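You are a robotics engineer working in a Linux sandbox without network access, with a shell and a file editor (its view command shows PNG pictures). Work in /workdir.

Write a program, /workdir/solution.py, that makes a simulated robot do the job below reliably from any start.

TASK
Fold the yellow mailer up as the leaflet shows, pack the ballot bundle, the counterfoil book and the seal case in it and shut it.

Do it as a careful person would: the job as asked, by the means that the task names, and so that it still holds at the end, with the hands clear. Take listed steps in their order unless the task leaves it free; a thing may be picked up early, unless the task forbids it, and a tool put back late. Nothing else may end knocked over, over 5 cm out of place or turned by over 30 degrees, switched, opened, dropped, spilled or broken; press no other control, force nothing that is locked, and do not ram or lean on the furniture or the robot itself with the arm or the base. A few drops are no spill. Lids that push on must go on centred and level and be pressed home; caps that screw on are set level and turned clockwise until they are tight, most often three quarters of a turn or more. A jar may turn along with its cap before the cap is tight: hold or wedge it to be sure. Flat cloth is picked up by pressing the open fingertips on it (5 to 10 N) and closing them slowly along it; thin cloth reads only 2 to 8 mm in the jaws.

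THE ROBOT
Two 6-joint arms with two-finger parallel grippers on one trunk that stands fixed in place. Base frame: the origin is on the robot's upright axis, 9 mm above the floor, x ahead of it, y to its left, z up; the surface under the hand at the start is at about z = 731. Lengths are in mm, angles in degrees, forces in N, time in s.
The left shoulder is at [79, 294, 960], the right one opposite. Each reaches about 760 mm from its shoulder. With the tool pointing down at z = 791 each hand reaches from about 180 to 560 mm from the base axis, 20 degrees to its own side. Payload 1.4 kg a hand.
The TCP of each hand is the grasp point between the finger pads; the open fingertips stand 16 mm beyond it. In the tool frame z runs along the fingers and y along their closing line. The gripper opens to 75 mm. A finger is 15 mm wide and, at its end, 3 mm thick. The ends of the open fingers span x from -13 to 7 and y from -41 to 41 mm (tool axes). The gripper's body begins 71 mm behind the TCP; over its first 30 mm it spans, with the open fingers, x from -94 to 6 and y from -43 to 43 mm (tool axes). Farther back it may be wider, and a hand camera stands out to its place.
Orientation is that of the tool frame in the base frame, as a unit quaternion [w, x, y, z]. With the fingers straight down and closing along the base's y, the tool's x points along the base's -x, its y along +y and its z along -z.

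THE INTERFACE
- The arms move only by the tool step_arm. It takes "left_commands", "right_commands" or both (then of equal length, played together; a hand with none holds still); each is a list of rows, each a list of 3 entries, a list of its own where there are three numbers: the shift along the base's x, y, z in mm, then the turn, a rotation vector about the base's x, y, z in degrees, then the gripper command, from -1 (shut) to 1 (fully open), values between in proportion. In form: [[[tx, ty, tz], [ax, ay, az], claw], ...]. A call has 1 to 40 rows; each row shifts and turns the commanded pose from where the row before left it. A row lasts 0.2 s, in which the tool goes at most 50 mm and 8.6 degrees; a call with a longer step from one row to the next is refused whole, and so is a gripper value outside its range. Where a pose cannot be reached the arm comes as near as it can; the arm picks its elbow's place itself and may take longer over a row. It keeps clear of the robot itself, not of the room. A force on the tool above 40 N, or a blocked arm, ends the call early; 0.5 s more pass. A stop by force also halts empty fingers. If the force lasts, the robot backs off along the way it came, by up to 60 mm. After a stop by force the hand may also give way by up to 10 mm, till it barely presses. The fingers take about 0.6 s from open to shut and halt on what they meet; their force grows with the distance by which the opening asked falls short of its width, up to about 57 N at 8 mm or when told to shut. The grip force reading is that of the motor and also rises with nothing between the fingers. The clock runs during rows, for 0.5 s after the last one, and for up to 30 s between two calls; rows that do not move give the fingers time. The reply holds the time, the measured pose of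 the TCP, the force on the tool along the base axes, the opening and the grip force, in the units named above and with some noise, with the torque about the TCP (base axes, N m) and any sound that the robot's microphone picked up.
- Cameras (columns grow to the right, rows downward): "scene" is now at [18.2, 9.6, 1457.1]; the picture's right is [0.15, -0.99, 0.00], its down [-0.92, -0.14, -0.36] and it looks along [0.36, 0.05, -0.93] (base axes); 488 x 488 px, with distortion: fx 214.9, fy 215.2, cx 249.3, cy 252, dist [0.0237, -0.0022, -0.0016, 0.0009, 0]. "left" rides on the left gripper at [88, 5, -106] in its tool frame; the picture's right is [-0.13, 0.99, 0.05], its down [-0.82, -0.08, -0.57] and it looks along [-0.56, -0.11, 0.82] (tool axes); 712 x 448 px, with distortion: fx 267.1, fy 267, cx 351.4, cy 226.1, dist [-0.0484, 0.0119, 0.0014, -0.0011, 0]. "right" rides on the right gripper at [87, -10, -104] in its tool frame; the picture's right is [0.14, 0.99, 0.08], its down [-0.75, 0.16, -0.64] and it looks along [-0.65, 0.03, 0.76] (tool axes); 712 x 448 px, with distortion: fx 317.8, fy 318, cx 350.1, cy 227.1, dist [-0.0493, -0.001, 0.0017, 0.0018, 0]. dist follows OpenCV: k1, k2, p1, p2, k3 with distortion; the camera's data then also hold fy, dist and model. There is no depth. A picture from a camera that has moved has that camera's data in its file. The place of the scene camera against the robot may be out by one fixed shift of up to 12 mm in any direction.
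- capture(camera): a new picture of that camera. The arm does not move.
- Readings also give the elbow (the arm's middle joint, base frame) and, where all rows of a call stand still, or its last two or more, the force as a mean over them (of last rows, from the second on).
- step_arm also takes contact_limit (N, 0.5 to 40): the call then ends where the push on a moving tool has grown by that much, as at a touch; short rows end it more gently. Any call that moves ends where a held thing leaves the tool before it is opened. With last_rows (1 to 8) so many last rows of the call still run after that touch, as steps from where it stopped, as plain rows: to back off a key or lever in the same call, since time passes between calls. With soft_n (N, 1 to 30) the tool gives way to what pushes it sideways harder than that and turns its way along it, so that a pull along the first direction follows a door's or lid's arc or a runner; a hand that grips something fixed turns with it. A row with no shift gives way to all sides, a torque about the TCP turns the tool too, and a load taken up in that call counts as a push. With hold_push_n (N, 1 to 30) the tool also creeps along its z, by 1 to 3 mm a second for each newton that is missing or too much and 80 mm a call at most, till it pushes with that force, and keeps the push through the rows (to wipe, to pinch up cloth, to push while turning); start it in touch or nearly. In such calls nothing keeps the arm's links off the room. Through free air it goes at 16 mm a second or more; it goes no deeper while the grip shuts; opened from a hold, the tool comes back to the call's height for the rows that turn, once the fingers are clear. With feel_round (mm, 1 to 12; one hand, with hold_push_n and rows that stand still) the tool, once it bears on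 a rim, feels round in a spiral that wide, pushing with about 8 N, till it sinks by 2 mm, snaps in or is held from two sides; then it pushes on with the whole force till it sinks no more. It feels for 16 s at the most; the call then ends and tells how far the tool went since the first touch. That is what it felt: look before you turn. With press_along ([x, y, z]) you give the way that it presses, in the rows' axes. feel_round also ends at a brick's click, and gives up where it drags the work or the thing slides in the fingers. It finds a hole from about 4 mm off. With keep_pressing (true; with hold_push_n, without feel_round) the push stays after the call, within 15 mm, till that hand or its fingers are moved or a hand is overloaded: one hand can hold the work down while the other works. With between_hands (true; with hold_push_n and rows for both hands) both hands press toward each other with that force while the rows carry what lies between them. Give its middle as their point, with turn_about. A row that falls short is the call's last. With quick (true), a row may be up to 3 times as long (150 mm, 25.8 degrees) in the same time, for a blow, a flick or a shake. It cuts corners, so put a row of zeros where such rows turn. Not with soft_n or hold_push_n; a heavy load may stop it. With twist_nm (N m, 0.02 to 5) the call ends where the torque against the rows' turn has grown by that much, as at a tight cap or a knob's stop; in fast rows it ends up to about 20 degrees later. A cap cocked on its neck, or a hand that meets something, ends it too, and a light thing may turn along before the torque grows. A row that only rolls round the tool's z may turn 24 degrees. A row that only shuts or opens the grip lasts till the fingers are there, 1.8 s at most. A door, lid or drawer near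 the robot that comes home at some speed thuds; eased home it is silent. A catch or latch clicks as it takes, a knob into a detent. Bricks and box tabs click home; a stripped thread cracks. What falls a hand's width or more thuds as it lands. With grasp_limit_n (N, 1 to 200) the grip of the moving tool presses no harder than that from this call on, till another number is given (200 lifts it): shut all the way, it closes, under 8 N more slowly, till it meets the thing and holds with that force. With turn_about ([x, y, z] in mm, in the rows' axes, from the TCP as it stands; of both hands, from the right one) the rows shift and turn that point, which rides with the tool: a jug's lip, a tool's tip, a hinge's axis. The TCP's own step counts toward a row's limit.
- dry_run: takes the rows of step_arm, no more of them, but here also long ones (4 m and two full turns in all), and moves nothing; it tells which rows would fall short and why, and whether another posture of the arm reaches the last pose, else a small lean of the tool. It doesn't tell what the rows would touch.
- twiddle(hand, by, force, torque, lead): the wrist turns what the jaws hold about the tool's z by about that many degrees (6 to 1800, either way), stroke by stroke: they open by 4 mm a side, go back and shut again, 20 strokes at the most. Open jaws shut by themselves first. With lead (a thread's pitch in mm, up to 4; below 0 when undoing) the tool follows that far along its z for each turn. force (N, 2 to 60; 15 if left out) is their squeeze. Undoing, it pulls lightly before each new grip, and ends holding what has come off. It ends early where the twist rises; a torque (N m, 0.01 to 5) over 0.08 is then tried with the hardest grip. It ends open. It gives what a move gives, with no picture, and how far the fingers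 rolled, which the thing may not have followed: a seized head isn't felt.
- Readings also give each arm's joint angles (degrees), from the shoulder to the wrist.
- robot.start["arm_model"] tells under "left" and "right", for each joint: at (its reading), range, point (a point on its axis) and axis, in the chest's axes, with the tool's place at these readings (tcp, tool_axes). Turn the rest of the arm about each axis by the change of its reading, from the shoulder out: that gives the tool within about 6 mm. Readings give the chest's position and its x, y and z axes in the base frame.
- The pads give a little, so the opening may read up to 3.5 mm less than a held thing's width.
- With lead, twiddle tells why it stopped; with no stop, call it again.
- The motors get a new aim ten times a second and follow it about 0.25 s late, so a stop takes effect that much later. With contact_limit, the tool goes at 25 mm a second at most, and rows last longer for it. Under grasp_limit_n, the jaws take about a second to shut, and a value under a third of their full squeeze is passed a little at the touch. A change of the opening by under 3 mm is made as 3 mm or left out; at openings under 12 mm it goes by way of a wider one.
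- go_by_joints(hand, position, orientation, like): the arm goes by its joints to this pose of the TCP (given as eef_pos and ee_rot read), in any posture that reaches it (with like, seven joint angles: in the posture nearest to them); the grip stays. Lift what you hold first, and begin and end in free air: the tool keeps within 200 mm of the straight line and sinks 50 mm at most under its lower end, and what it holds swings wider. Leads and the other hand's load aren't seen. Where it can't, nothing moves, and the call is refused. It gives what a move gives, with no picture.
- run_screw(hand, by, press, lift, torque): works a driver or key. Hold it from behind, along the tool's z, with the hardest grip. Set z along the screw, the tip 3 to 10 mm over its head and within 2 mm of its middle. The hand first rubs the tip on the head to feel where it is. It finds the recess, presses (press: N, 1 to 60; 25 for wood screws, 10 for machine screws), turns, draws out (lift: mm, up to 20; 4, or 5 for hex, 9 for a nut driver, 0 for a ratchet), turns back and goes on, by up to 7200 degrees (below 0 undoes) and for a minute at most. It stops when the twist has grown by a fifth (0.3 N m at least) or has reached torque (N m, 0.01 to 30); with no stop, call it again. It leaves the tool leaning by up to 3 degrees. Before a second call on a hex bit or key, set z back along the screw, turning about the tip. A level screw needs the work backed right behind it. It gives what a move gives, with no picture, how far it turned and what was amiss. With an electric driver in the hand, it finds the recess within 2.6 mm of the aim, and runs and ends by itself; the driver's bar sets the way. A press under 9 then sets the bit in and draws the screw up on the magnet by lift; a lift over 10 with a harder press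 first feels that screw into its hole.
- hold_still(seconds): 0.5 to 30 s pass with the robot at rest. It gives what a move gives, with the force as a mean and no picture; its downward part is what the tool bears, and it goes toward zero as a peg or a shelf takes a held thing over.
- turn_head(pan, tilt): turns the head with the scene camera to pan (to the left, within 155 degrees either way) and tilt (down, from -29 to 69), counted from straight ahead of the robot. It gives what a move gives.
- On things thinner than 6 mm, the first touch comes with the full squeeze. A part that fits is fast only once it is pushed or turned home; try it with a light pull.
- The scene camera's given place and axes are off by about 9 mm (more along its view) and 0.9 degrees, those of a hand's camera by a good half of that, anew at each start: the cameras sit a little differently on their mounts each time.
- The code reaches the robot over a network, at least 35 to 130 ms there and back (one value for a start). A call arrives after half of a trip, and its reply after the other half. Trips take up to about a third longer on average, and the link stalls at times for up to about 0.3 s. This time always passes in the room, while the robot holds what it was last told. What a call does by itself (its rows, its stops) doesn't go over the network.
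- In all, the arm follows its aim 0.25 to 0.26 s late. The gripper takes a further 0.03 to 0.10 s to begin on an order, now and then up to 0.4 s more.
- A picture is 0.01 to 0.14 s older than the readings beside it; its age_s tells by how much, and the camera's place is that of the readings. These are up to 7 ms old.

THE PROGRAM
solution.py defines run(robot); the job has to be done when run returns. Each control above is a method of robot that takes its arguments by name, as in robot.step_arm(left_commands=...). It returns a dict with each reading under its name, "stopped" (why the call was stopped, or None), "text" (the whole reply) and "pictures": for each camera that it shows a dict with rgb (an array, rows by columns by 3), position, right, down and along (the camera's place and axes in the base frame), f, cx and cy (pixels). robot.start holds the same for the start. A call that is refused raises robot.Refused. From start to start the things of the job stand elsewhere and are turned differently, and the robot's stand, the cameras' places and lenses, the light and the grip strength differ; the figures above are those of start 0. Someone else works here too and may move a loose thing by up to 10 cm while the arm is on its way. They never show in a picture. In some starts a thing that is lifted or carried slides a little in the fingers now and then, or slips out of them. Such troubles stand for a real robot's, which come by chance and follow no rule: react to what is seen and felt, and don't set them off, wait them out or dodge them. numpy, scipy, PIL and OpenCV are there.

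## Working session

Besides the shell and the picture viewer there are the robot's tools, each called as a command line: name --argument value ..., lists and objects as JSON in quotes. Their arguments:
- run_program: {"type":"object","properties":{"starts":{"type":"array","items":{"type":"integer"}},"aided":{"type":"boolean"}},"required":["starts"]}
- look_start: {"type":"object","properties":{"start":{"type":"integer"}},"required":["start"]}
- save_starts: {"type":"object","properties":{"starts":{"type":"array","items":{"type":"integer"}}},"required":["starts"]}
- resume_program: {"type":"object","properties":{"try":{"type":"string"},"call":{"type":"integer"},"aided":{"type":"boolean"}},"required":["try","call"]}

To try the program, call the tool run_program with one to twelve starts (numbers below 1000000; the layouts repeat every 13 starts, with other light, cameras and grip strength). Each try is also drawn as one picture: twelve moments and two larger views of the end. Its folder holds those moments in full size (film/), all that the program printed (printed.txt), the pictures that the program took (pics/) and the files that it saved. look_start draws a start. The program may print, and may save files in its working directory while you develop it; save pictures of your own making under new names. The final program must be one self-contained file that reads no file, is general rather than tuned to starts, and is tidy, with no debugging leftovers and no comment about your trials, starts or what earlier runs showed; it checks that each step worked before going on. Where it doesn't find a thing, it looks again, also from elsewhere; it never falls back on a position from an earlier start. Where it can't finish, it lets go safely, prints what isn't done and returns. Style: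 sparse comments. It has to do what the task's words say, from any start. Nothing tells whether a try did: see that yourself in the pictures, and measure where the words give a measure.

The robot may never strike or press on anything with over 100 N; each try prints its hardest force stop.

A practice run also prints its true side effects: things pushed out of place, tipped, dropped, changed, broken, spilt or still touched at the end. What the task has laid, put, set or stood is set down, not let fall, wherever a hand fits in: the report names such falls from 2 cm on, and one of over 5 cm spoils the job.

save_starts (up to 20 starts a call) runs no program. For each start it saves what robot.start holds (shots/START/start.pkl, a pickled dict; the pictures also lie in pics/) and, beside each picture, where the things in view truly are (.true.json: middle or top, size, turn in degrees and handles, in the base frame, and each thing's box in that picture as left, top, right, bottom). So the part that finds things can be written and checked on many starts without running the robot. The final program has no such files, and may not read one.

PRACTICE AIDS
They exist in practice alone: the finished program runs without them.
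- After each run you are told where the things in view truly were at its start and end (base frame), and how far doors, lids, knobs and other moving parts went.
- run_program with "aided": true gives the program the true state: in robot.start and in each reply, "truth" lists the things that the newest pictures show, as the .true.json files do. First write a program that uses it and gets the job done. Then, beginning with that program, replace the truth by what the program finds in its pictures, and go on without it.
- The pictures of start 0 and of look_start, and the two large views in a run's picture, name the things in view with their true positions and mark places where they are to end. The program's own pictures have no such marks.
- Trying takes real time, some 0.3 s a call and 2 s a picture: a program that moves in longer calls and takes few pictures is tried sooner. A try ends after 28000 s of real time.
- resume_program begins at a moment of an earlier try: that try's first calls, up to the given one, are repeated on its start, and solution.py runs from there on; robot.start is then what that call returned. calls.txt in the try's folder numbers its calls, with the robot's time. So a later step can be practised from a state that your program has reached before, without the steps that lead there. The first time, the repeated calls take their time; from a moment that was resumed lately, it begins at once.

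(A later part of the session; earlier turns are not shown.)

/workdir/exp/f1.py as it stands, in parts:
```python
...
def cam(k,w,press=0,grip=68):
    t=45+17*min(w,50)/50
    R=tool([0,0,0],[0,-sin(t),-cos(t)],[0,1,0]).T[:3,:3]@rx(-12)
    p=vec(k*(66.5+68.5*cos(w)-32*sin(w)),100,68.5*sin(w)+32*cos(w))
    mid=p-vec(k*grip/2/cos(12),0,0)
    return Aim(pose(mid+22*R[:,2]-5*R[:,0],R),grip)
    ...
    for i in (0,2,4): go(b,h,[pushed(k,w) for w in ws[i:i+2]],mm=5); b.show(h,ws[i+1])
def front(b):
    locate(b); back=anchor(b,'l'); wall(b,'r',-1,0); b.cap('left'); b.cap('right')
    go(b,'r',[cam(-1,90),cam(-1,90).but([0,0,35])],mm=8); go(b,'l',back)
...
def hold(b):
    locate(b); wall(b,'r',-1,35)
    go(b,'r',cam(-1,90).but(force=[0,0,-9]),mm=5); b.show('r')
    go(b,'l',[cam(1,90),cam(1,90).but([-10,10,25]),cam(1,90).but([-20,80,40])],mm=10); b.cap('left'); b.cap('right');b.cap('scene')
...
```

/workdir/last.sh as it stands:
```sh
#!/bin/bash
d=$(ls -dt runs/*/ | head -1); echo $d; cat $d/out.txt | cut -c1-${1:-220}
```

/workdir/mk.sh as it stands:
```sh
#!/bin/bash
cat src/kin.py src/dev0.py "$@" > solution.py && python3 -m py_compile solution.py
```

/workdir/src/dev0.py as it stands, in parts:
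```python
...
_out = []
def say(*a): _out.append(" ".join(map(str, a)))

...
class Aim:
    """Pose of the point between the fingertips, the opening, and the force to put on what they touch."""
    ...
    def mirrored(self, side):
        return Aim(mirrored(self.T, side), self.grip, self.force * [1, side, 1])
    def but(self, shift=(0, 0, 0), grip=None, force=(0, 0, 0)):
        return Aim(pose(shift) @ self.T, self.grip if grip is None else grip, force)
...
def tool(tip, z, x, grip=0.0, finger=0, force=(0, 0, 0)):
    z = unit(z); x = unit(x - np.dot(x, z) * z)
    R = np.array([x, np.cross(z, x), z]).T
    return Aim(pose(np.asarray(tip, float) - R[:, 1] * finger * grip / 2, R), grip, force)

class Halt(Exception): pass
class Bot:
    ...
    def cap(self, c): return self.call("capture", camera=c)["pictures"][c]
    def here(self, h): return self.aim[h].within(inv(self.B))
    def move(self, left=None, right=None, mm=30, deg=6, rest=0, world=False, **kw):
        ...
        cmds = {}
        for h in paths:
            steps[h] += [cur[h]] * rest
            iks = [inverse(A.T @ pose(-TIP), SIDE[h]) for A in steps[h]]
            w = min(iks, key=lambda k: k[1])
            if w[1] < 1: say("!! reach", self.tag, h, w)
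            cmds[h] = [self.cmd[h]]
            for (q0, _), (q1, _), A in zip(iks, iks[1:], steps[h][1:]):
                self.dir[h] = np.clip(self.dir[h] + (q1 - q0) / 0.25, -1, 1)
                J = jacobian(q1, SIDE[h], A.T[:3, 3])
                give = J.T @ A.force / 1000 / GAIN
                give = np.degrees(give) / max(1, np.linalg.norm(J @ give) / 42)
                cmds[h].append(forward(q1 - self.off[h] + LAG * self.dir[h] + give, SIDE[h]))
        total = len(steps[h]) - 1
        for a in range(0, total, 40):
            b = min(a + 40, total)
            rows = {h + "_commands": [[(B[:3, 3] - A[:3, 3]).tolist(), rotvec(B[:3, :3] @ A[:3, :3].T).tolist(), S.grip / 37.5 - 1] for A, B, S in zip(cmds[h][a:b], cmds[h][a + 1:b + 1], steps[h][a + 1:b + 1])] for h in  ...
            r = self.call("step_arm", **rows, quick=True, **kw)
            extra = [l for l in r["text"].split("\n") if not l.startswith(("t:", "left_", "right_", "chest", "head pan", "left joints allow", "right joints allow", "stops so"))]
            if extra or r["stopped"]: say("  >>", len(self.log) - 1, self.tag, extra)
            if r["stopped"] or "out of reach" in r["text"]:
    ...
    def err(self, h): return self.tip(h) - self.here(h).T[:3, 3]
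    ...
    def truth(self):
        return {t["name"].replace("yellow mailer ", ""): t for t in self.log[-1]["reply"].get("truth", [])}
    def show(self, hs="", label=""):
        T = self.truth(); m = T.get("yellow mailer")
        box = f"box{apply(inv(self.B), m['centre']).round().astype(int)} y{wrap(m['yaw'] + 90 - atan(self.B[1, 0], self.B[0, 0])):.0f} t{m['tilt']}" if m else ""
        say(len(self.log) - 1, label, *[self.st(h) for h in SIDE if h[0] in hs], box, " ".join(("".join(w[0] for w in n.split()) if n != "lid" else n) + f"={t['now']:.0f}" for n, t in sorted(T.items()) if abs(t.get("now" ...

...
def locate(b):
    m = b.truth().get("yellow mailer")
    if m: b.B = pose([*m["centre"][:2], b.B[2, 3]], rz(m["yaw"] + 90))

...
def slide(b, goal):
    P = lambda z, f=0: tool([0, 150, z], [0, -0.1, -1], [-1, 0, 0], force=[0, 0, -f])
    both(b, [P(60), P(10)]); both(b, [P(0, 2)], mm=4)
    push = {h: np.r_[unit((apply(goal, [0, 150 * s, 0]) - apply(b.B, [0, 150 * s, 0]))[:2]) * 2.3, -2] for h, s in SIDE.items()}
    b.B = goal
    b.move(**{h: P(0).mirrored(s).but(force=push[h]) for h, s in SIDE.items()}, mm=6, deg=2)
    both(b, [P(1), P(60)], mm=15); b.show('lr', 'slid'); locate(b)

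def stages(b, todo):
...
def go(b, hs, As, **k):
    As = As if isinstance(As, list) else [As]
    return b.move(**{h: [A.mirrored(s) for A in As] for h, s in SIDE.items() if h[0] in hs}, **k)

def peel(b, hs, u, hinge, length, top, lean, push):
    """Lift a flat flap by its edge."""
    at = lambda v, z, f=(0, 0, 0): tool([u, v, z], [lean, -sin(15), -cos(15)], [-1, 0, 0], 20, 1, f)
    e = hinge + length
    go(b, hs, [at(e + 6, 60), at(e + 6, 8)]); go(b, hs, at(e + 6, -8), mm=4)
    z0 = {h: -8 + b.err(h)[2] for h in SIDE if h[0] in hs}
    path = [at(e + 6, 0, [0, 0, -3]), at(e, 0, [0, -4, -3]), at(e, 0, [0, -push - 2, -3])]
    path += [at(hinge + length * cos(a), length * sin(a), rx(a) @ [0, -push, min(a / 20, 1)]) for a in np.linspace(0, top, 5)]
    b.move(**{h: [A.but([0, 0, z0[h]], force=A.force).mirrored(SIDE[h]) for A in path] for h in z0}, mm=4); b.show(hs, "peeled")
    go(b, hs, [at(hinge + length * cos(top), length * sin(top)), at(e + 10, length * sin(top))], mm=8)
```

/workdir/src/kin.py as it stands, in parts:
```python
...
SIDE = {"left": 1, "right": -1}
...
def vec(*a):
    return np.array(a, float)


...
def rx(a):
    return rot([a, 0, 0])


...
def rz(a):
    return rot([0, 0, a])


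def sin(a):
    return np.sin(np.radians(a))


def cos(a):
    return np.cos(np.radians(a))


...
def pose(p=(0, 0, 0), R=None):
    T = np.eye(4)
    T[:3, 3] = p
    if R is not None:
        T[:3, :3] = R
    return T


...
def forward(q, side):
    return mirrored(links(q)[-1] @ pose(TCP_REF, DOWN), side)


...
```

```bash
cd /workdir; ./last.sh
```

```text
runs/024_start0/
-- 0
4 slid l[  0.  151.8  60.9] e[0.  1.8 0.9] F[ 0 -1 -1] r[  -1.3 -147.7   61. ] e[-1.3  2.3  1. ] F[-1  0 -1] box[ 0 -3  0] y-2 t0 
6 == mark t=9 box[0 0 0] y0 t0 
-- 1
9 peeled l[-89.4 126.2  42.3] e[  6.6 -18.    5.3] F[ 0  1 -1] r[ -89.6 -125.1   43.5] e[ 6.4 19.1  4.6] F[ 0 -1 -1] box[ 3 -2  0] y0 t0 
10  box[0 0 0] y0 t0 
12  l[-99.6  58.3   7.4] e[-3.6  6.3 -8.6] F[-2  0  2] r[-100.   -58.2    8. ] e[-4.  -6.2 -8. ] F[ 0 -1  3] box[0 1 0] y0 t0 
14 == mark t=33 box[0 1 0] y0 t0 
-- 2
17 peeled l[ 95.5 146.3  34.4] e[-0.5  2.1 -3. ] F[2 6 1] r[  94.1 -146.9   34.9] e[-1.9 -2.7 -3.3] F[ 1 -5  0] box[1 2 0] y0 t0 lbe=32 rbe=31
18  box[0 0 0] y0 t0 lbe=11 rbe=10
20  l[93.5 55.8 13.8] e[-2.5  3.8 -2.3] F[-2  2  4] r[ 94.2 -54.2  11.7] e[-1.8 -2.2 -4.3] F[-2  0  4] box[ 1 13  0] y-1 t0 lbe=172 rbe=172
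22 == mark t=58 box[ 0 15  0] y0 t0 lbe=98 rbe=98
-- 3
25  r[-110.5  -85.    19.1] e[-0.8 -3.8 -1.2] F[-1  0  3] box[0 0 0] y0 t0 lbe=98 rbe=98
26  r[-72.1 -79.2  28.1] e[23.5  2.1  7.8] F[0 0 0] box[0 0 0] y0 t0 lbe=98 rbe=98
27 30.0 r[-48.9 -84.1  59.3] e[21.6 -4.6  5.5] F[-1  1 -1] box[0 0 0] y0 t0 lbe=98 rbe=98
28 60.0 r[-32.7 -89.7  55. ] e[  1.  -11.  -14.6] F[ 0 -1  0] box[0 0 0] y0 t0 lbe=98 rbe=98
29 90.0 r[-11.8 -90.5  40.3] e[-16.6 -11.8 -22.5] F[-1  1  0] box[0 0 0] y0 t0 lbe=98 rbe=98
34 == mark t=86 box[0 0 0] y0 t0 lbe=98 rbe=98
-- 4
37  l[117.6  89.1  18.2] e[-1.2  7.9 -2.1] F[-1  2  3] box[0 0 0] y0 t0 lbe=147 rbe=98
38  l[80.9 81.3 13.6] e[-23.9   0.1  -6.8] F[ 1  0 -1] box[0 0 0] y0 t0 lbe=135 rbe=98
39 30.0 l[45.5 82.7 31.7] e[-34.1   3.3 -22. ] F[2 0 0] box[0 0 0] y0 t0 lbe=120 rbe=98
40 60.0 l[17.5 84.9 48. ] e[-25.4   6.2 -21.6] F[ 2 -1 -2] box[0 0 0] y0 t0 lbe=98 rbe=98
41 90.0 l[-7.  87.7 46.1] e[-11.3   9.  -16.7] F[0 0 0] box[0 0 0] y0 t0 lbe=98 rbe=98
45 == mark t=107 box[0 0 0] y0 t0 lbe=98 rbe=98
-- 5
46  r[-78.4 -82.7  62.6] e[-2.1 -3.4 -3.4] F[-1 -2  1] box[0 0 0] y0 t0 lbe=98
47  r[-52.2 -87.2  54.2] e[12.7 -8.  -3.8] F[ 0 -1  1] box[0 0 0] y0 t0 lbe=98
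48 53.33333333333333 r[-38.2 -90.5  56.3] e[  4.2 -11.9 -12.1] F[-2  0  1] box[0 0 0] y0 t0 lbe=98 rbe=98
49 71.66666666666666 r[-25.9 -90.9  51.3] e[ -7.6 -12.2 -18.1] F[-1  0  1] box[0 0 0] y0 t0 lbe=98 rbe=98
50 90.0 r[-12.  -89.9  39.8] e[-16.9 -11.2 -23. ] F[-1  0  1] box[0 0 0] y0 t0 lbe=98 rbe=98
51  r[-18.1 -94.3  31.9] e[-22.9 -15.7 -30.9] F[-2  0  1] box[0 0 0] y0 t0 lbe=98 rbe=98
56 == mark t=122 box[0 0 0] y0 t0 lbe=98 rbe=98
-- 6
60 peeled l[ -0.4 220.5  63.5] e[ -0.4 -14.4   2. ] F[-1  0 -2] box[  3 -18   0] y1 t0 rbe=98
61  box[0 0 0] y0 t0 rbe=98
62 == mark t=138 box[0 0 0] y0 t0 rbe=98
-- 7
63  l[ -1.  240.6  13.4] e[-1.   0.6  1.4] F[2 1 0] box[0 0 0] y0 t0 rbe=98
64  l[  0.1 211.   42.1] e[0.1 0.2 0.2] F[ 2  1 -2] box[0 0 0] y0 t0 lbe=98 rbe=98
65  l[ -0.7 178.   54.8] e[-0.7  0.1  1.3] F[ 2  1 -2] box[0 0 0] y0 t0 lbe=98 rbe=98
66  l[ -0.4 134.8  61.3] e[-0.4  0.7  0.9] F[ 1  1 -1] box[0 0 0] y0 t0 lbe=98 rbe=98
67  l[ -0.6 118.3  71.2] e[-0.6  1.2  0.7] F[ 2  0 -2] box[0 0 0] y0 t0 lbe=98 rbe=98
68  l[ 1.5 97.2 73.7] e[1.5 0.7 1.4] F[-1  0  0] box[0 0 0] y0 t0 lbe=98 rbe=98
70 48.0 l[ 1.3 89.2 66.3] e[ 1.3 -0.1  1.2] F[-1 -1 -1] box[0 0 0] y0 t0 lbe=98 rbe=98
71 48.0 l[-0.9 87.2 50.2] e[-0.9  1.2 -1.8] F[-2  1  0] box[0 0 0] y0 t0 lbe=98 rbe=98
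72 42.0 l[-1.4 91.5 32.6] e[-1.4  1.5 -2.4] F[ 0 -1  0] box[0 0 0] y0 t0 lbe=98 rbe=98
73 25.9 l[ -0.7 100.5  23.6] e[-0.7  2.5 -1.4] F[ 0 -1  2] box[0 0 0] y0 t0 lbe=98 rbe=98
74 0.0 l[ -0.8 107.   20. ] e[-0.8  2.  -2. ] F[ 1 -1  0] box[0 0 0] y0 t0 lbe=98 rbe=98
76 == mark t=159 box[0 0 0] y0 t0 lbe=98 rbe=98
wall 152
```

```bash
cd /workdir; python3 - <<'EOF'
s=open('src/dev0.py').read()
s=s[:s.index('def peel')]
s+='''def peel(b, hs, u, hinge, length, top, lean, push):
    """Lift a flat flap by its edge."""
    at = lambda v, z, f=(0, 0, 0): tool([u, v, z], [lean, -sin(15), -cos(15)], [-1, 0, 0], 20, 1, f)
    e = hinge + length
    go(b, hs, [at(e + 6, 60), at(e + 6, 8)]); go(b, hs, at(e + 6, -8), mm=4)
    z0 = {h: -8 + b.err(h)[2] for h in SIDE if h[0] in hs}
    low = lambda path, **k: b.move(**{h: [A.but([0, 0, z0[h]], force=A.force).mirrored(SIDE[h]) for A in path] for h in z0}, mm=4, **k)
    low([at(e + 6, 0, [0, 0, -3]), at(e, 0, [0, -4, -3]), at(e, 0, [0, -push - 2, -3])]); b.show(hs, z0)
    arc = lambda a: at(hinge + length * cos(a), length * sin(a), rx(a) @ [0, -push, min(a / 20, 1)])
    low([arc(0), arc(top / 4)]); b.show(hs)
    low([arc(a) for a in np.linspace(top / 2, top, 3)]); b.show(hs, "peeled")
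    go(b, hs, [at(hinge + length * cos(top), length * sin(top)), at(e + 10, length * sin(top))], mm=8)
'''
s=s.replace("def say(*a): _out.append(\" \".join(map(str, a)))","def say(*a): _out.append(\" \".join(str(vec(*x.values())) if isinstance(x, dict) else f'{x:.1f}' if isinstance(x, float) else str(x) for x in a))")
open('src/dev0.py','w').write(s)
s=open('exp/f1.py').read()
s=s[:s.index('def cam')]+'''def cam(k,w,grip=0):
    t=45+17*min(w,50)/50
    R=tool([0,0,0],[0,-sin(t),-cos(t)],[0,1,0]).T[:3,:3]@rx(-12)
    p=vec(k*(66.5+68.5*cos(w)-34*sin(w)),100,68.5*sin(w)+34*cos(w))
    mid=p-vec(k*(grip/2/cos(12) if grip else -5),0,0)
    return Aim(pose(mid+22*R[:,2]-5*R[:,0],R),grip)
def pushed(k,w,grip=0,rad=3):
    a=w+25
    return cam(k,w,grip).but(force=-rad*vec(k*cos(a),0,sin(a))+1.5*vec(-k*sin(a),0,cos(a)))
def anchor(b,h):
    H=lambda z,f=0:tool([0,25,z],[0.1,-0.45,-1],[-0.3,1,0],force=[0,0,-f])
    go(b,h,[H(100).but([0,60,0]),H(90),H(10)]);go(b,h,H(1,15),mm=5)
    return [H(1),H(90),H(110).but([0,90,0])]
def wall(b,h,k,w0,g=0):
    out=vec(k*cos(w0),0,sin(w0))*14
    A=cam(k,w0,g).but(out)
    go(b,h,[A.but([0,50,70]),A.but([0,50,15]),A]); b.show(h)
    go(b,h,[cam(k,w0,g),pushed(k,w0,g)],mm=5); b.show(h)
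    ws=np.linspace(w0,90,7)[1:]
    for i in (0,2,4): go(b,h,[pushed(k,w,g,3+w/30) for w in ws[i:i+2]],mm=5); b.show(h,ws[i+1])
'''+s[s.index('def front'):].replace("wall(b,'r',-1,35)","wall(b,'r',-1,35,68)").replace("cam(-1,90).but(force=[0,0,-9])","cam(-1,90,68).but(force=[0,0,-9])")
open('exp/f1.py','w').write(s)
EOF
./mk.sh exp/f1.py; python3 fake.py
```

```text
call 29 {'right plate': -17}
call 30 {'right plate': -8}
call 33 {'right table': 5}
call 36 {'right table': 8}
call 39 {'hands': 4}
call 45 {'left table': 11}
call 54 {'right table': 3}
call 55 {'right table': 3}

time 152 calls 82
```

resume_program --try "024_start0" --call 6 --aided true

```text
start 0: the program ran to its end; ended at 163 s after 76 calls; force stops 0; side effects: none; picture: runs/025_start0/film.png
truly, at the start (base frame, mm): yellow mailer middle [376.0, -17.0, 733.0], turned -98.0 degrees; ballot bundle middle [529.0, 334.0, 739.0], turned 98.0 degrees; yellow mailer inside top [380.0, -18.0, 734.0], turned -98.0 degrees; counterfoil book middle [549.0, -268.0, 739.0], turned 46.0 degrees; seal case middle [283.0, 393.0, 739.0], turned 85.0 degrees; yellow mailer left inner wall middle [406.0, 205.0, 733.0], turned to 0.0 degrees (shut 90.0, open 0.0); yellow mailer left wall top middle [401.0, 166.0, 733.0], turned to 0.0 degrees (shut 90.0, open 0.0); yellow mailer left front ear middle [294.0, 130.0, 733.0], turned to -0.0 degrees (shut 90.0, open 0.0); yellow mailer left outer wall middle [396.0, 126.0, 733.0], turned to 0.0 degrees (shut 90.0, open 0.0); yellow mailer left back ear middle [495.0, 103.0, 733.0], turned to 0.0 degrees (shut 90.0, open 0.0); yellow mailer front wall middle [275.0, -4.0, 733.0], turned to 0.0 degrees (shut 90.0, open 0.0); yellow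 mailer right inner wall middle [347.0, -240.0, 733.0], turned to 0.0 degrees (shut 90.0, open 0.0); yellow mailer right wall top middle [352.0, -201.0, 733.0], turned to 0.0 degrees (shut 90.0, open 0.0); yellow mailer back wall middle [479.0, -31.0, 733.0], turned to 0.0 degrees (shut 90.0, open 0.0); yellow mailer left lid wing middle [596.0, 79.0, 733.0], turned to 0.0 degrees (shut 90.0, open 0.0); yellow mailer right outer wall middle [357.0, -161.0, 733.0], turned to -0.0 degrees (shut 90.0, open 0.0)
truly, at the end (base frame, mm): yellow mailer middle [368.0, -10.0, 733.0], turned -79.0 degrees; ballot bundle middle [529.0, 334.0, 739.0], turned 98.0 degrees; yellow mailer inside top [372.0, -9.0, 734.0], turned -79.0 degrees; counterfoil book middle [549.0, -268.0, 739.0], turned 46.0 degrees; seal case middle [283.0, 393.0, 739.0], turned 85.0 degrees; yellow mailer left outer wall middle [340.0, 132.0, 733.0], turned to 0.0 degrees (shut 90.0, open 0.0); yellow mailer right outer wall middle [396.0, -153.0, 733.0], turned to -0.0 degrees (shut 90.0, open 0.0); yellow mailer left wall top middle [333.0, 171.0, 733.0], turned to 0.0 degrees (shut 90.0, open 0.0); yellow mailer right front ear middle [294.0, -162.0, 733.0], turned to 0.3 degrees (shut 90.0, open 0.0); yellow mailer right wall top middle [404.0, -192.0, 733.0], turned to 0.0 degrees (shut 90.0, open 0.0); yellow mailer left front ear middle [243.0, 103.0, 733.0], turned to 0.0 degrees (shut 90.0, open 0.0); yellow mailer left back ear middle [449.0, 108.0, 763.0], turned to 97.4 degrees (shut 90.0, open 0.0); yellow mailer left inner wall middle [325.0, 210.0, 733.0], turned to -0.0 degrees (shut 90.0, open 0.0); yellow mailer right back ear middle [487.0, -90.0, 763.0], turned to 97.8 degrees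 (shut 90.0, open 0.0); yellow mailer front wall middle [267.0, -30.0, 733.0], turned to 0.0 degrees (shut 90.0, open 0.0); yellow mailer right inner wall middle [411.0, -230.0, 733.0], turned to 0.0 degrees (shut 90.0, open 0.0)
truly, parts that move: yellow mailer left inner wall turns from 90 (shut) to 0 (open) degrees: 0 at the start, 0 to 0 on the way, -0 at the end; yellow mailer left wall top turns from 90 (shut) to 0 (open) degrees: 0 at the start, 0 to 0 on the way, 0 at the end; yellow mailer left front ear turns from 90 (shut) to 0 (open) degrees: -0 at the start, -0 to 0.1 on the way, 0 at the end; yellow mailer left outer wall turns from 90 (shut) to 0 (open) degrees: 0 at the start, 0 to 0 on the way, 0 at the end; yellow mailer left back ear turns from 90 (shut) to 0 (open) degrees: 0 at the start, 0 to 172 on the way, 97.4 at the end; yellow mailer front wall turns from 90 (shut) to 0 (open) degrees: 0 at the start, 0 to 0 on the way, 0 at the end; yellow mailer right inner wall turns from 90 (shut) to 0 (open) degrees: 0 at the start, 0 to 0 on the way, 0 at the end; yellow mailer right wall top turns from 90 (shut) to 0 (open) degrees: 0 at the start, 0 to 0 on the way, 0 at the end
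```

```bash
cd /workdir; ./last.sh
```

```text
runs/025_start0/
-- 1
9 [-3.7 -1.7] l[-95.1 149.7   1.2] e[ 0.9 -7.7  2.3] F[-1  6  0] r[ -98.2 -158.9    1.5] e[-2.2 -1.6  0.7] F[ 0 -9  4] box[ 3 -5  0] y0 t0 
10  l[-90.5 137.2  16.2] e[  5.5 -19.3   7.1] F[ 0  0 -1] r[ -89.7 -137.    18.4] e[ 6.3 19.5  7.3] F[-1  0 -1] box[ 4 -2  0] y0 t0 
11 peeled l[-89.3 125.5  42.3] e[  6.7 -18.7   5.2] F[-2  1  0] r[ -88.8 -124.8   43.8] e[ 7.2 19.4  4.7] F[-1  0 -1] box[ 4 -2  0] y0 t0 
12  box[0 0 0] y0 t0 
14  l[-99.1  58.7   7.8] e[-3.1  6.7 -8.2] F[-2  1  1] r[-99.8 -58.2   8. ] e[-3.8 -6.2 -8. ] F[-1 -1  2] box[0 0 0] y0 t0 
16 == mark t=35 box[1 0 0] y0 t0 
-- 2
19 [-3.4 -2.8] l[ 94.6 154.    0.7] e[-1.4 -3.3  1.5] F[-1  7  3] r[  91.8 -156.5    1.2] e[-4.2  0.9  1.4] F[-3 -8  3] box[0 0 0] y0 t0 
20  l[ 98.  155.1   9.6] e[ 2.  -1.4  0.2] F[ 0  6 -2] r[  94.1 -156.     7. ] e[-1.9  0.5 -3.1] F[ 1 -4  0] box[2 1 0] y0 t0 lbe=7 rbe=4
21 peeled l[ 97.  146.2  35.7] e[ 1.   2.  -1.7] F[0 4 0] r[  94.2 -146.9   34.6] e[-1.8 -2.7 -3.4] F[-1 -5  1] box[2 2 0] y0 t0 lbe=33 rbe=31
22  box[0 0 0] y0 t0 lbe=11 rbe=10
24  l[95.9 54.  13.2] e[-0.1  2.  -2.8] F[-1  1  2] r[ 94.4 -53.3  12.6] e[-1.6 -1.3 -3.4] F[-2  0  3] box[-1  4  0] y0 t0 lbe=172 rbe=172
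26 == mark t=61 box[-1  4  0] y0 t0 lbe=98 rbe=98
-- 3
29  r[-150.6  -80.8   20.6] e[-1.2  0.4 -1.7] F[-1 -2  2] box[0 0 0] y0 t0 lbe=98 rbe=98
30  r[-115.8  -77.1   28.3] e[19.6  4.2  6. ] F[-1  0 -2] box[0 0 0] y0 t0 lbe=98 rbe=98
31 30.0 r[-89.1 -82.7  60.6] e[20.1 -3.2  5.1] F[0 1 0] box[0 0 0] y0 t0 lbe=98 rbe=98
32 60.0 r[-71.8 -90.8  52.9] e[ -0.1 -12.1 -17.7] F[-2  0  1] box[0 0 0] y0 t0 lbe=98 rbe=98
33 90.0 r[-59.  -91.8  33.5] e[-26.  -13.2 -29.3] F[-2  1  0] box[0 0 0] y0 t0 lbe=98 rbe=98
38 == mark t=88 box[0 0 0] y0 t0 lbe=98 rbe=98
-- 4
41  l[156.1  83.9  20.2] e[-2.5  2.7 -2.1] F[-3  0  2] box[0 0 0] y0 t0 lbe=98 rbe=98
42  l[143.5  83.3  23.1] e[-1.   2.1  0.8] F[4 0 0] box[0 0 0] y0 t0 bw=2 lbe=98 rbe=98
43 30.0 l[117.2  88.8  44.3] e[ -1.2   9.3 -11.2] F[6 0 0] box[-7  2  0] y4 t0 bw=7 lbe=101 lid=-1 rbe=98
44 60.0 l[90.1 91.5 62.2] e[ 9.3 12.8 -8.5] F[6 0 1] box[-15   1   0] y9 t0 bw=9 lbe=101 lid=-1 rbe=98
45 90.0 l[52.9 89.7 56.6] e[10.9 11.1 -6.2] F[4 0 2] box[-17   1   0] y10 t0 bw=1 lbe=97 lid=-1 rbe=98
49 == mark t=110 box[-17   1   0] y10 t0 bw=1 lbe=97 lid=-1 rbe=98
-- 5
50  r[-78.2 -80.5  64.4] e[-2.9 -1.3 -3.2] F[0 0 1] box[0 0 0] y0 t0 bw=1 lbe=97 lid=-1
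51  r[-49.8 -85.1  58.2] e[13.9 -5.9 -1.4] F[-2 -1  1] box[0 0 0] y0 t0 bw=1 lbe=97 rbe=98
52 53.3 r[-33.3 -90.1  55.7] e[  7.5 -11.4 -13.9] F[-2  0  1] box[0 0 0] y0 t0 bw=1 lbe=97 rbe=98
53 71.7 r[-25.4 -90.6  47.7] e[ -9.  -11.9 -22.4] F[-2  0  0] box[0 0 0] y0 t0 bw=1 lbe=97 rbe=98
54 90.0 r[-19.2 -89.2  32.6] e[-26.  -10.6 -30.2] F[-2  1  1] box[0 0 0] y0 t0 bw=1 lbe=97 rbe=98
55  r[-18.6 -91.2  29.2] e[-25.5 -12.5 -33.6] F[-1  0  1] box[0 0 0] y0 t0 bw=1 lbe=97 rbe=98
60 == mark t=125 box[-8  1  0] y2 t0 bw=1 lbe=97 rbe=98
-- 6
64 [-4.2] l[  2.3 231.4   3.4] e[  2.3 -17.6   5. ] F[-1  0  0] box[  0 -11   0] y1 t0 rbe=98
65  l[  5.2 232.5  20.8] e[  5.2 -15.6   6. ] F[ 0  1 -2] box[  0 -11   0] y1 t0 rbe=98
66 peeled l[  3.7 220.3  67.9] e[  3.7 -14.7   5.9] F[-1  0 -1] box[  0 -11   0] y1 t0 rbe=98
67  box[0 0 0] y0 t0 rbe=98
68 == mark t=142 box[0 0 0] y0 t0 rbe=98
-- 7
69  l[  0.3 242.9  12.6] e[0.3 2.9 0.6] F[ 2  2 -2] box[0 0 0] y0 t0 rbe=98
70  l[  1.3 212.3  42.4] e[1.3 1.5 0.6] F[ 1  0 -1] box[0 0 0] y0 t0 rbe=98
71  l[  0.2 178.8  55.6] e[0.2 0.9 2.1] F[ 1  1 -1] box[0 0 0] y0 t0 lbe=97 rbe=98
72  l[ -0.9 135.2  59.8] e[-0.9  1.1 -0.6] F[1 1 2] box[0 0 0] y0 t0 lbe=97 rbe=98
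73  l[  0.2 118.5  71.1] e[0.2 1.4 0.7] F[ 2  0 -1] box[0 0 0] y0 t0 lbe=97 rbe=98
74  l[ 3.4 96.5 75.8] e[3.4 0.  3.6] F[0 1 0] box[0 0 0] y0 t0 lbe=97 rbe=98
76 48.0 l[ 0.7 89.6 64.5] e[ 0.7  0.4 -0.6] F[0 0 0] box[0 0 0] y0 t0 lbe=97 rbe=98
77 48.0 l[ 0.3 86.9 51.7] e[ 0.3  0.9 -0.3] F[1 3 1] box[0 0 0] y0 t0 lbe=97 rbe=98
78 42.0 l[ 0.4 92.6 33.6] e[ 0.4  2.6 -1.4] F[0 0 0] box[0 0 0] y0 t0 lbe=97 rbe=98
79 25.9 l[  1.9 101.9  24.1] e[ 1.9  3.9 -0.9] F[-1  0  1] box[0 0 0] y0 t0 lbe=97 rbe=98
80 0.0 l[  1.4 107.8  21. ] e[ 1.4  2.8 -1. ] F[ 2 -2 -1] box[0 0 0] y0 t0 lbe=97 rbe=98
82 == mark t=163 box[0 0 0] y0 t0 lbe=97 rbe=98
wall 154
```

```bash
cd /workdir; python3 - <<'EOF'
s=open('src/dev0.py').read()
s=s.replace("""                self.dir[h] = np.clip(self.dir[h] + (q1 - q0) / 0.25, -1, 1)
""","")
s=s.replace("""                cmds[h].append(forward(""","""                self.dir[h] = np.clip(self.dir[h] + (q1 - q0) / 0.25, -1, 1)
                cmds[h].append(forward(""")
s=s[:s.index('def peel')]
s+='''def angle(b, name):
    return b.truth().get(name, {}).get("now")

def need(b, name, lo, hi):
    a = angle(b, name)
    if a is not None and not lo <= a <= hi: say("FAILED", name, a); raise Halt()

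def peel(b, hs, u, hinge, length, top, lean, push):
    """Lift a flat flap by its edge."""
    at = lambda v, z, f=(0, 0, 0): tool([u, v, z], [lean, -sin(15), -cos(15)], [-1, 0, 0], 20, 1, f)
    e = hinge + length
    H = [h for h in SIDE if h[0] in hs]
    for down in (3, 4, 5):
        go(b, hs, [at(e + 5, 40), at(e + 5, 8)]); go(b, hs, at(e + 5, -7), mm=4); b.show(hs)
        z0 = {h: -7 + b.err(h)[2] for h in H}
        for h in H: b.aim[h] = b.aim[h].but([0, 0, z0[h] + 7])
        low = lambda path, **k: b.move(**{h: [A.but([0, 0, z0[h]], force=A.force).mirrored(SIDE[h]) for A in path] for h in z0}, mm=4, **k)
        low([at(e + 5, 0, [0, 0, -down]), at(e, 0, [0, -down - 1, -down]), at(e, 0, [0, -push - down / 2, -down])]); b.show(hs, z0)
        arc = lambda a: at(hinge + length * cos(a), length * sin(a), rx(a) @ [0, -push, min(a / 20, 1)])
        low([arc(0), arc(top / 3)]); b.show(hs)
        if all(b.err(h)[1] * SIDE[h] > -10 for h in H): break
        locate(b)
    else: raise Halt()
    low([arc(a) for a in np.linspace(top / 2, top, 3)]); b.show(hs, "peeled")
    go(b, hs, [at(hinge + length * cos(top), length * sin(top)), at(e + 10, length * sin(top))], mm=8)
'''
open('src/dev0.py','w').write(s)
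EOF
cat > exp/f2.py <<'EOF'
def anchor(b,h,u,v,z=(0.1,-0.4,-1),x=(-0.3,1,0),f=20):
    H=lambda zz,f=0:tool([u,v,zz],z,x,force=[0,0,-f])
    go(b,h,[H(90),H(10)]);go(b,h,H(1,f),mm=5)
def leave(b,h,*ds):
    H=[n for n in SIDE if n[0]==h][0];A=b.here(H).mirrored(SIDE[H])
    go(b,h,[A.but()]+[A.but(d) for d in ds],mm=20)
def page(w,v=125,r=160,f=(0,0)):
    er,n=vec(cos(w),0,sin(w)),vec(-sin(w),0,cos(w))
    el=np.interp(w,[0,30,90,165],[35,8,15,45]);az=np.interp(w,[0,30,90,165],[20,12,0,0])
    return tool(vec(66.5,v,0)+r*er-n*np.interp(w,[0,30,90,165],[-2,14,14,4]),[cos(el)*sin(az),-cos(el)*cos(az),-sin(el)],[-1,0,0],force=f[0]*n-f[1]*er)
def back1(b):
    locate(b);anchor(b,'r',30,10);peel(b,'l',222,96.7,64,30,.4,5);locate(b);b.show()
def back2(b):
    go(b,'l',[page(0,175).but([0,0,20]),page(0,170),page(0,135)],mm=8);b.show('l')
    for ws in((10,20),(30,45),(60,75,85)): go(b,'l',[page(w,f=(2,0)) for w in ws],mm=10);b.show('l',ws[-1])
    b.cap('left');b.cap('scene')
    go(b,'l',[page(w) for w in (70,50,30)],mm=15);b.show('l')
    leave(b,'r',[0,0,50]);locate(b);anchor(b,'r',10,180,(0.2,-0.45,-1),(-1,0.2,0))
    for ws in((45,60),(75,90),(105,120),(135,150),(160,),(170,),(175,)): go(b,'l',[page(w,f=(2,1)) for w in ws],mm=10);b.show('l',ws[-1])
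    b.cap('scene');b.cap('right')
    go(b,'l',[page(w) for w in (160,140,120,100,80)],mm=12);b.show('l')
    leave(b,'l',[0,90,0]);leave(b,'r',[0,0,50]);b.cap('scene');b.show()
def main(b):
    b.B=pose([376.4,-17.4,732.7],rz(-7.6))
    stages(b,[lambda:(slide(b,pose([372,0,732.7],rz(2))),b.cap('scene')),lambda:back1(b),lambda:back2(b)])
EOF
./mk.sh exp/f2.py; python3 fake.py
```

```text
!! reach  left (array([-12.4,  62.6,  61.1,  87. ,  16.2, -32.3]), np.float64(0.9502252175107344))
time 72 calls 39
```

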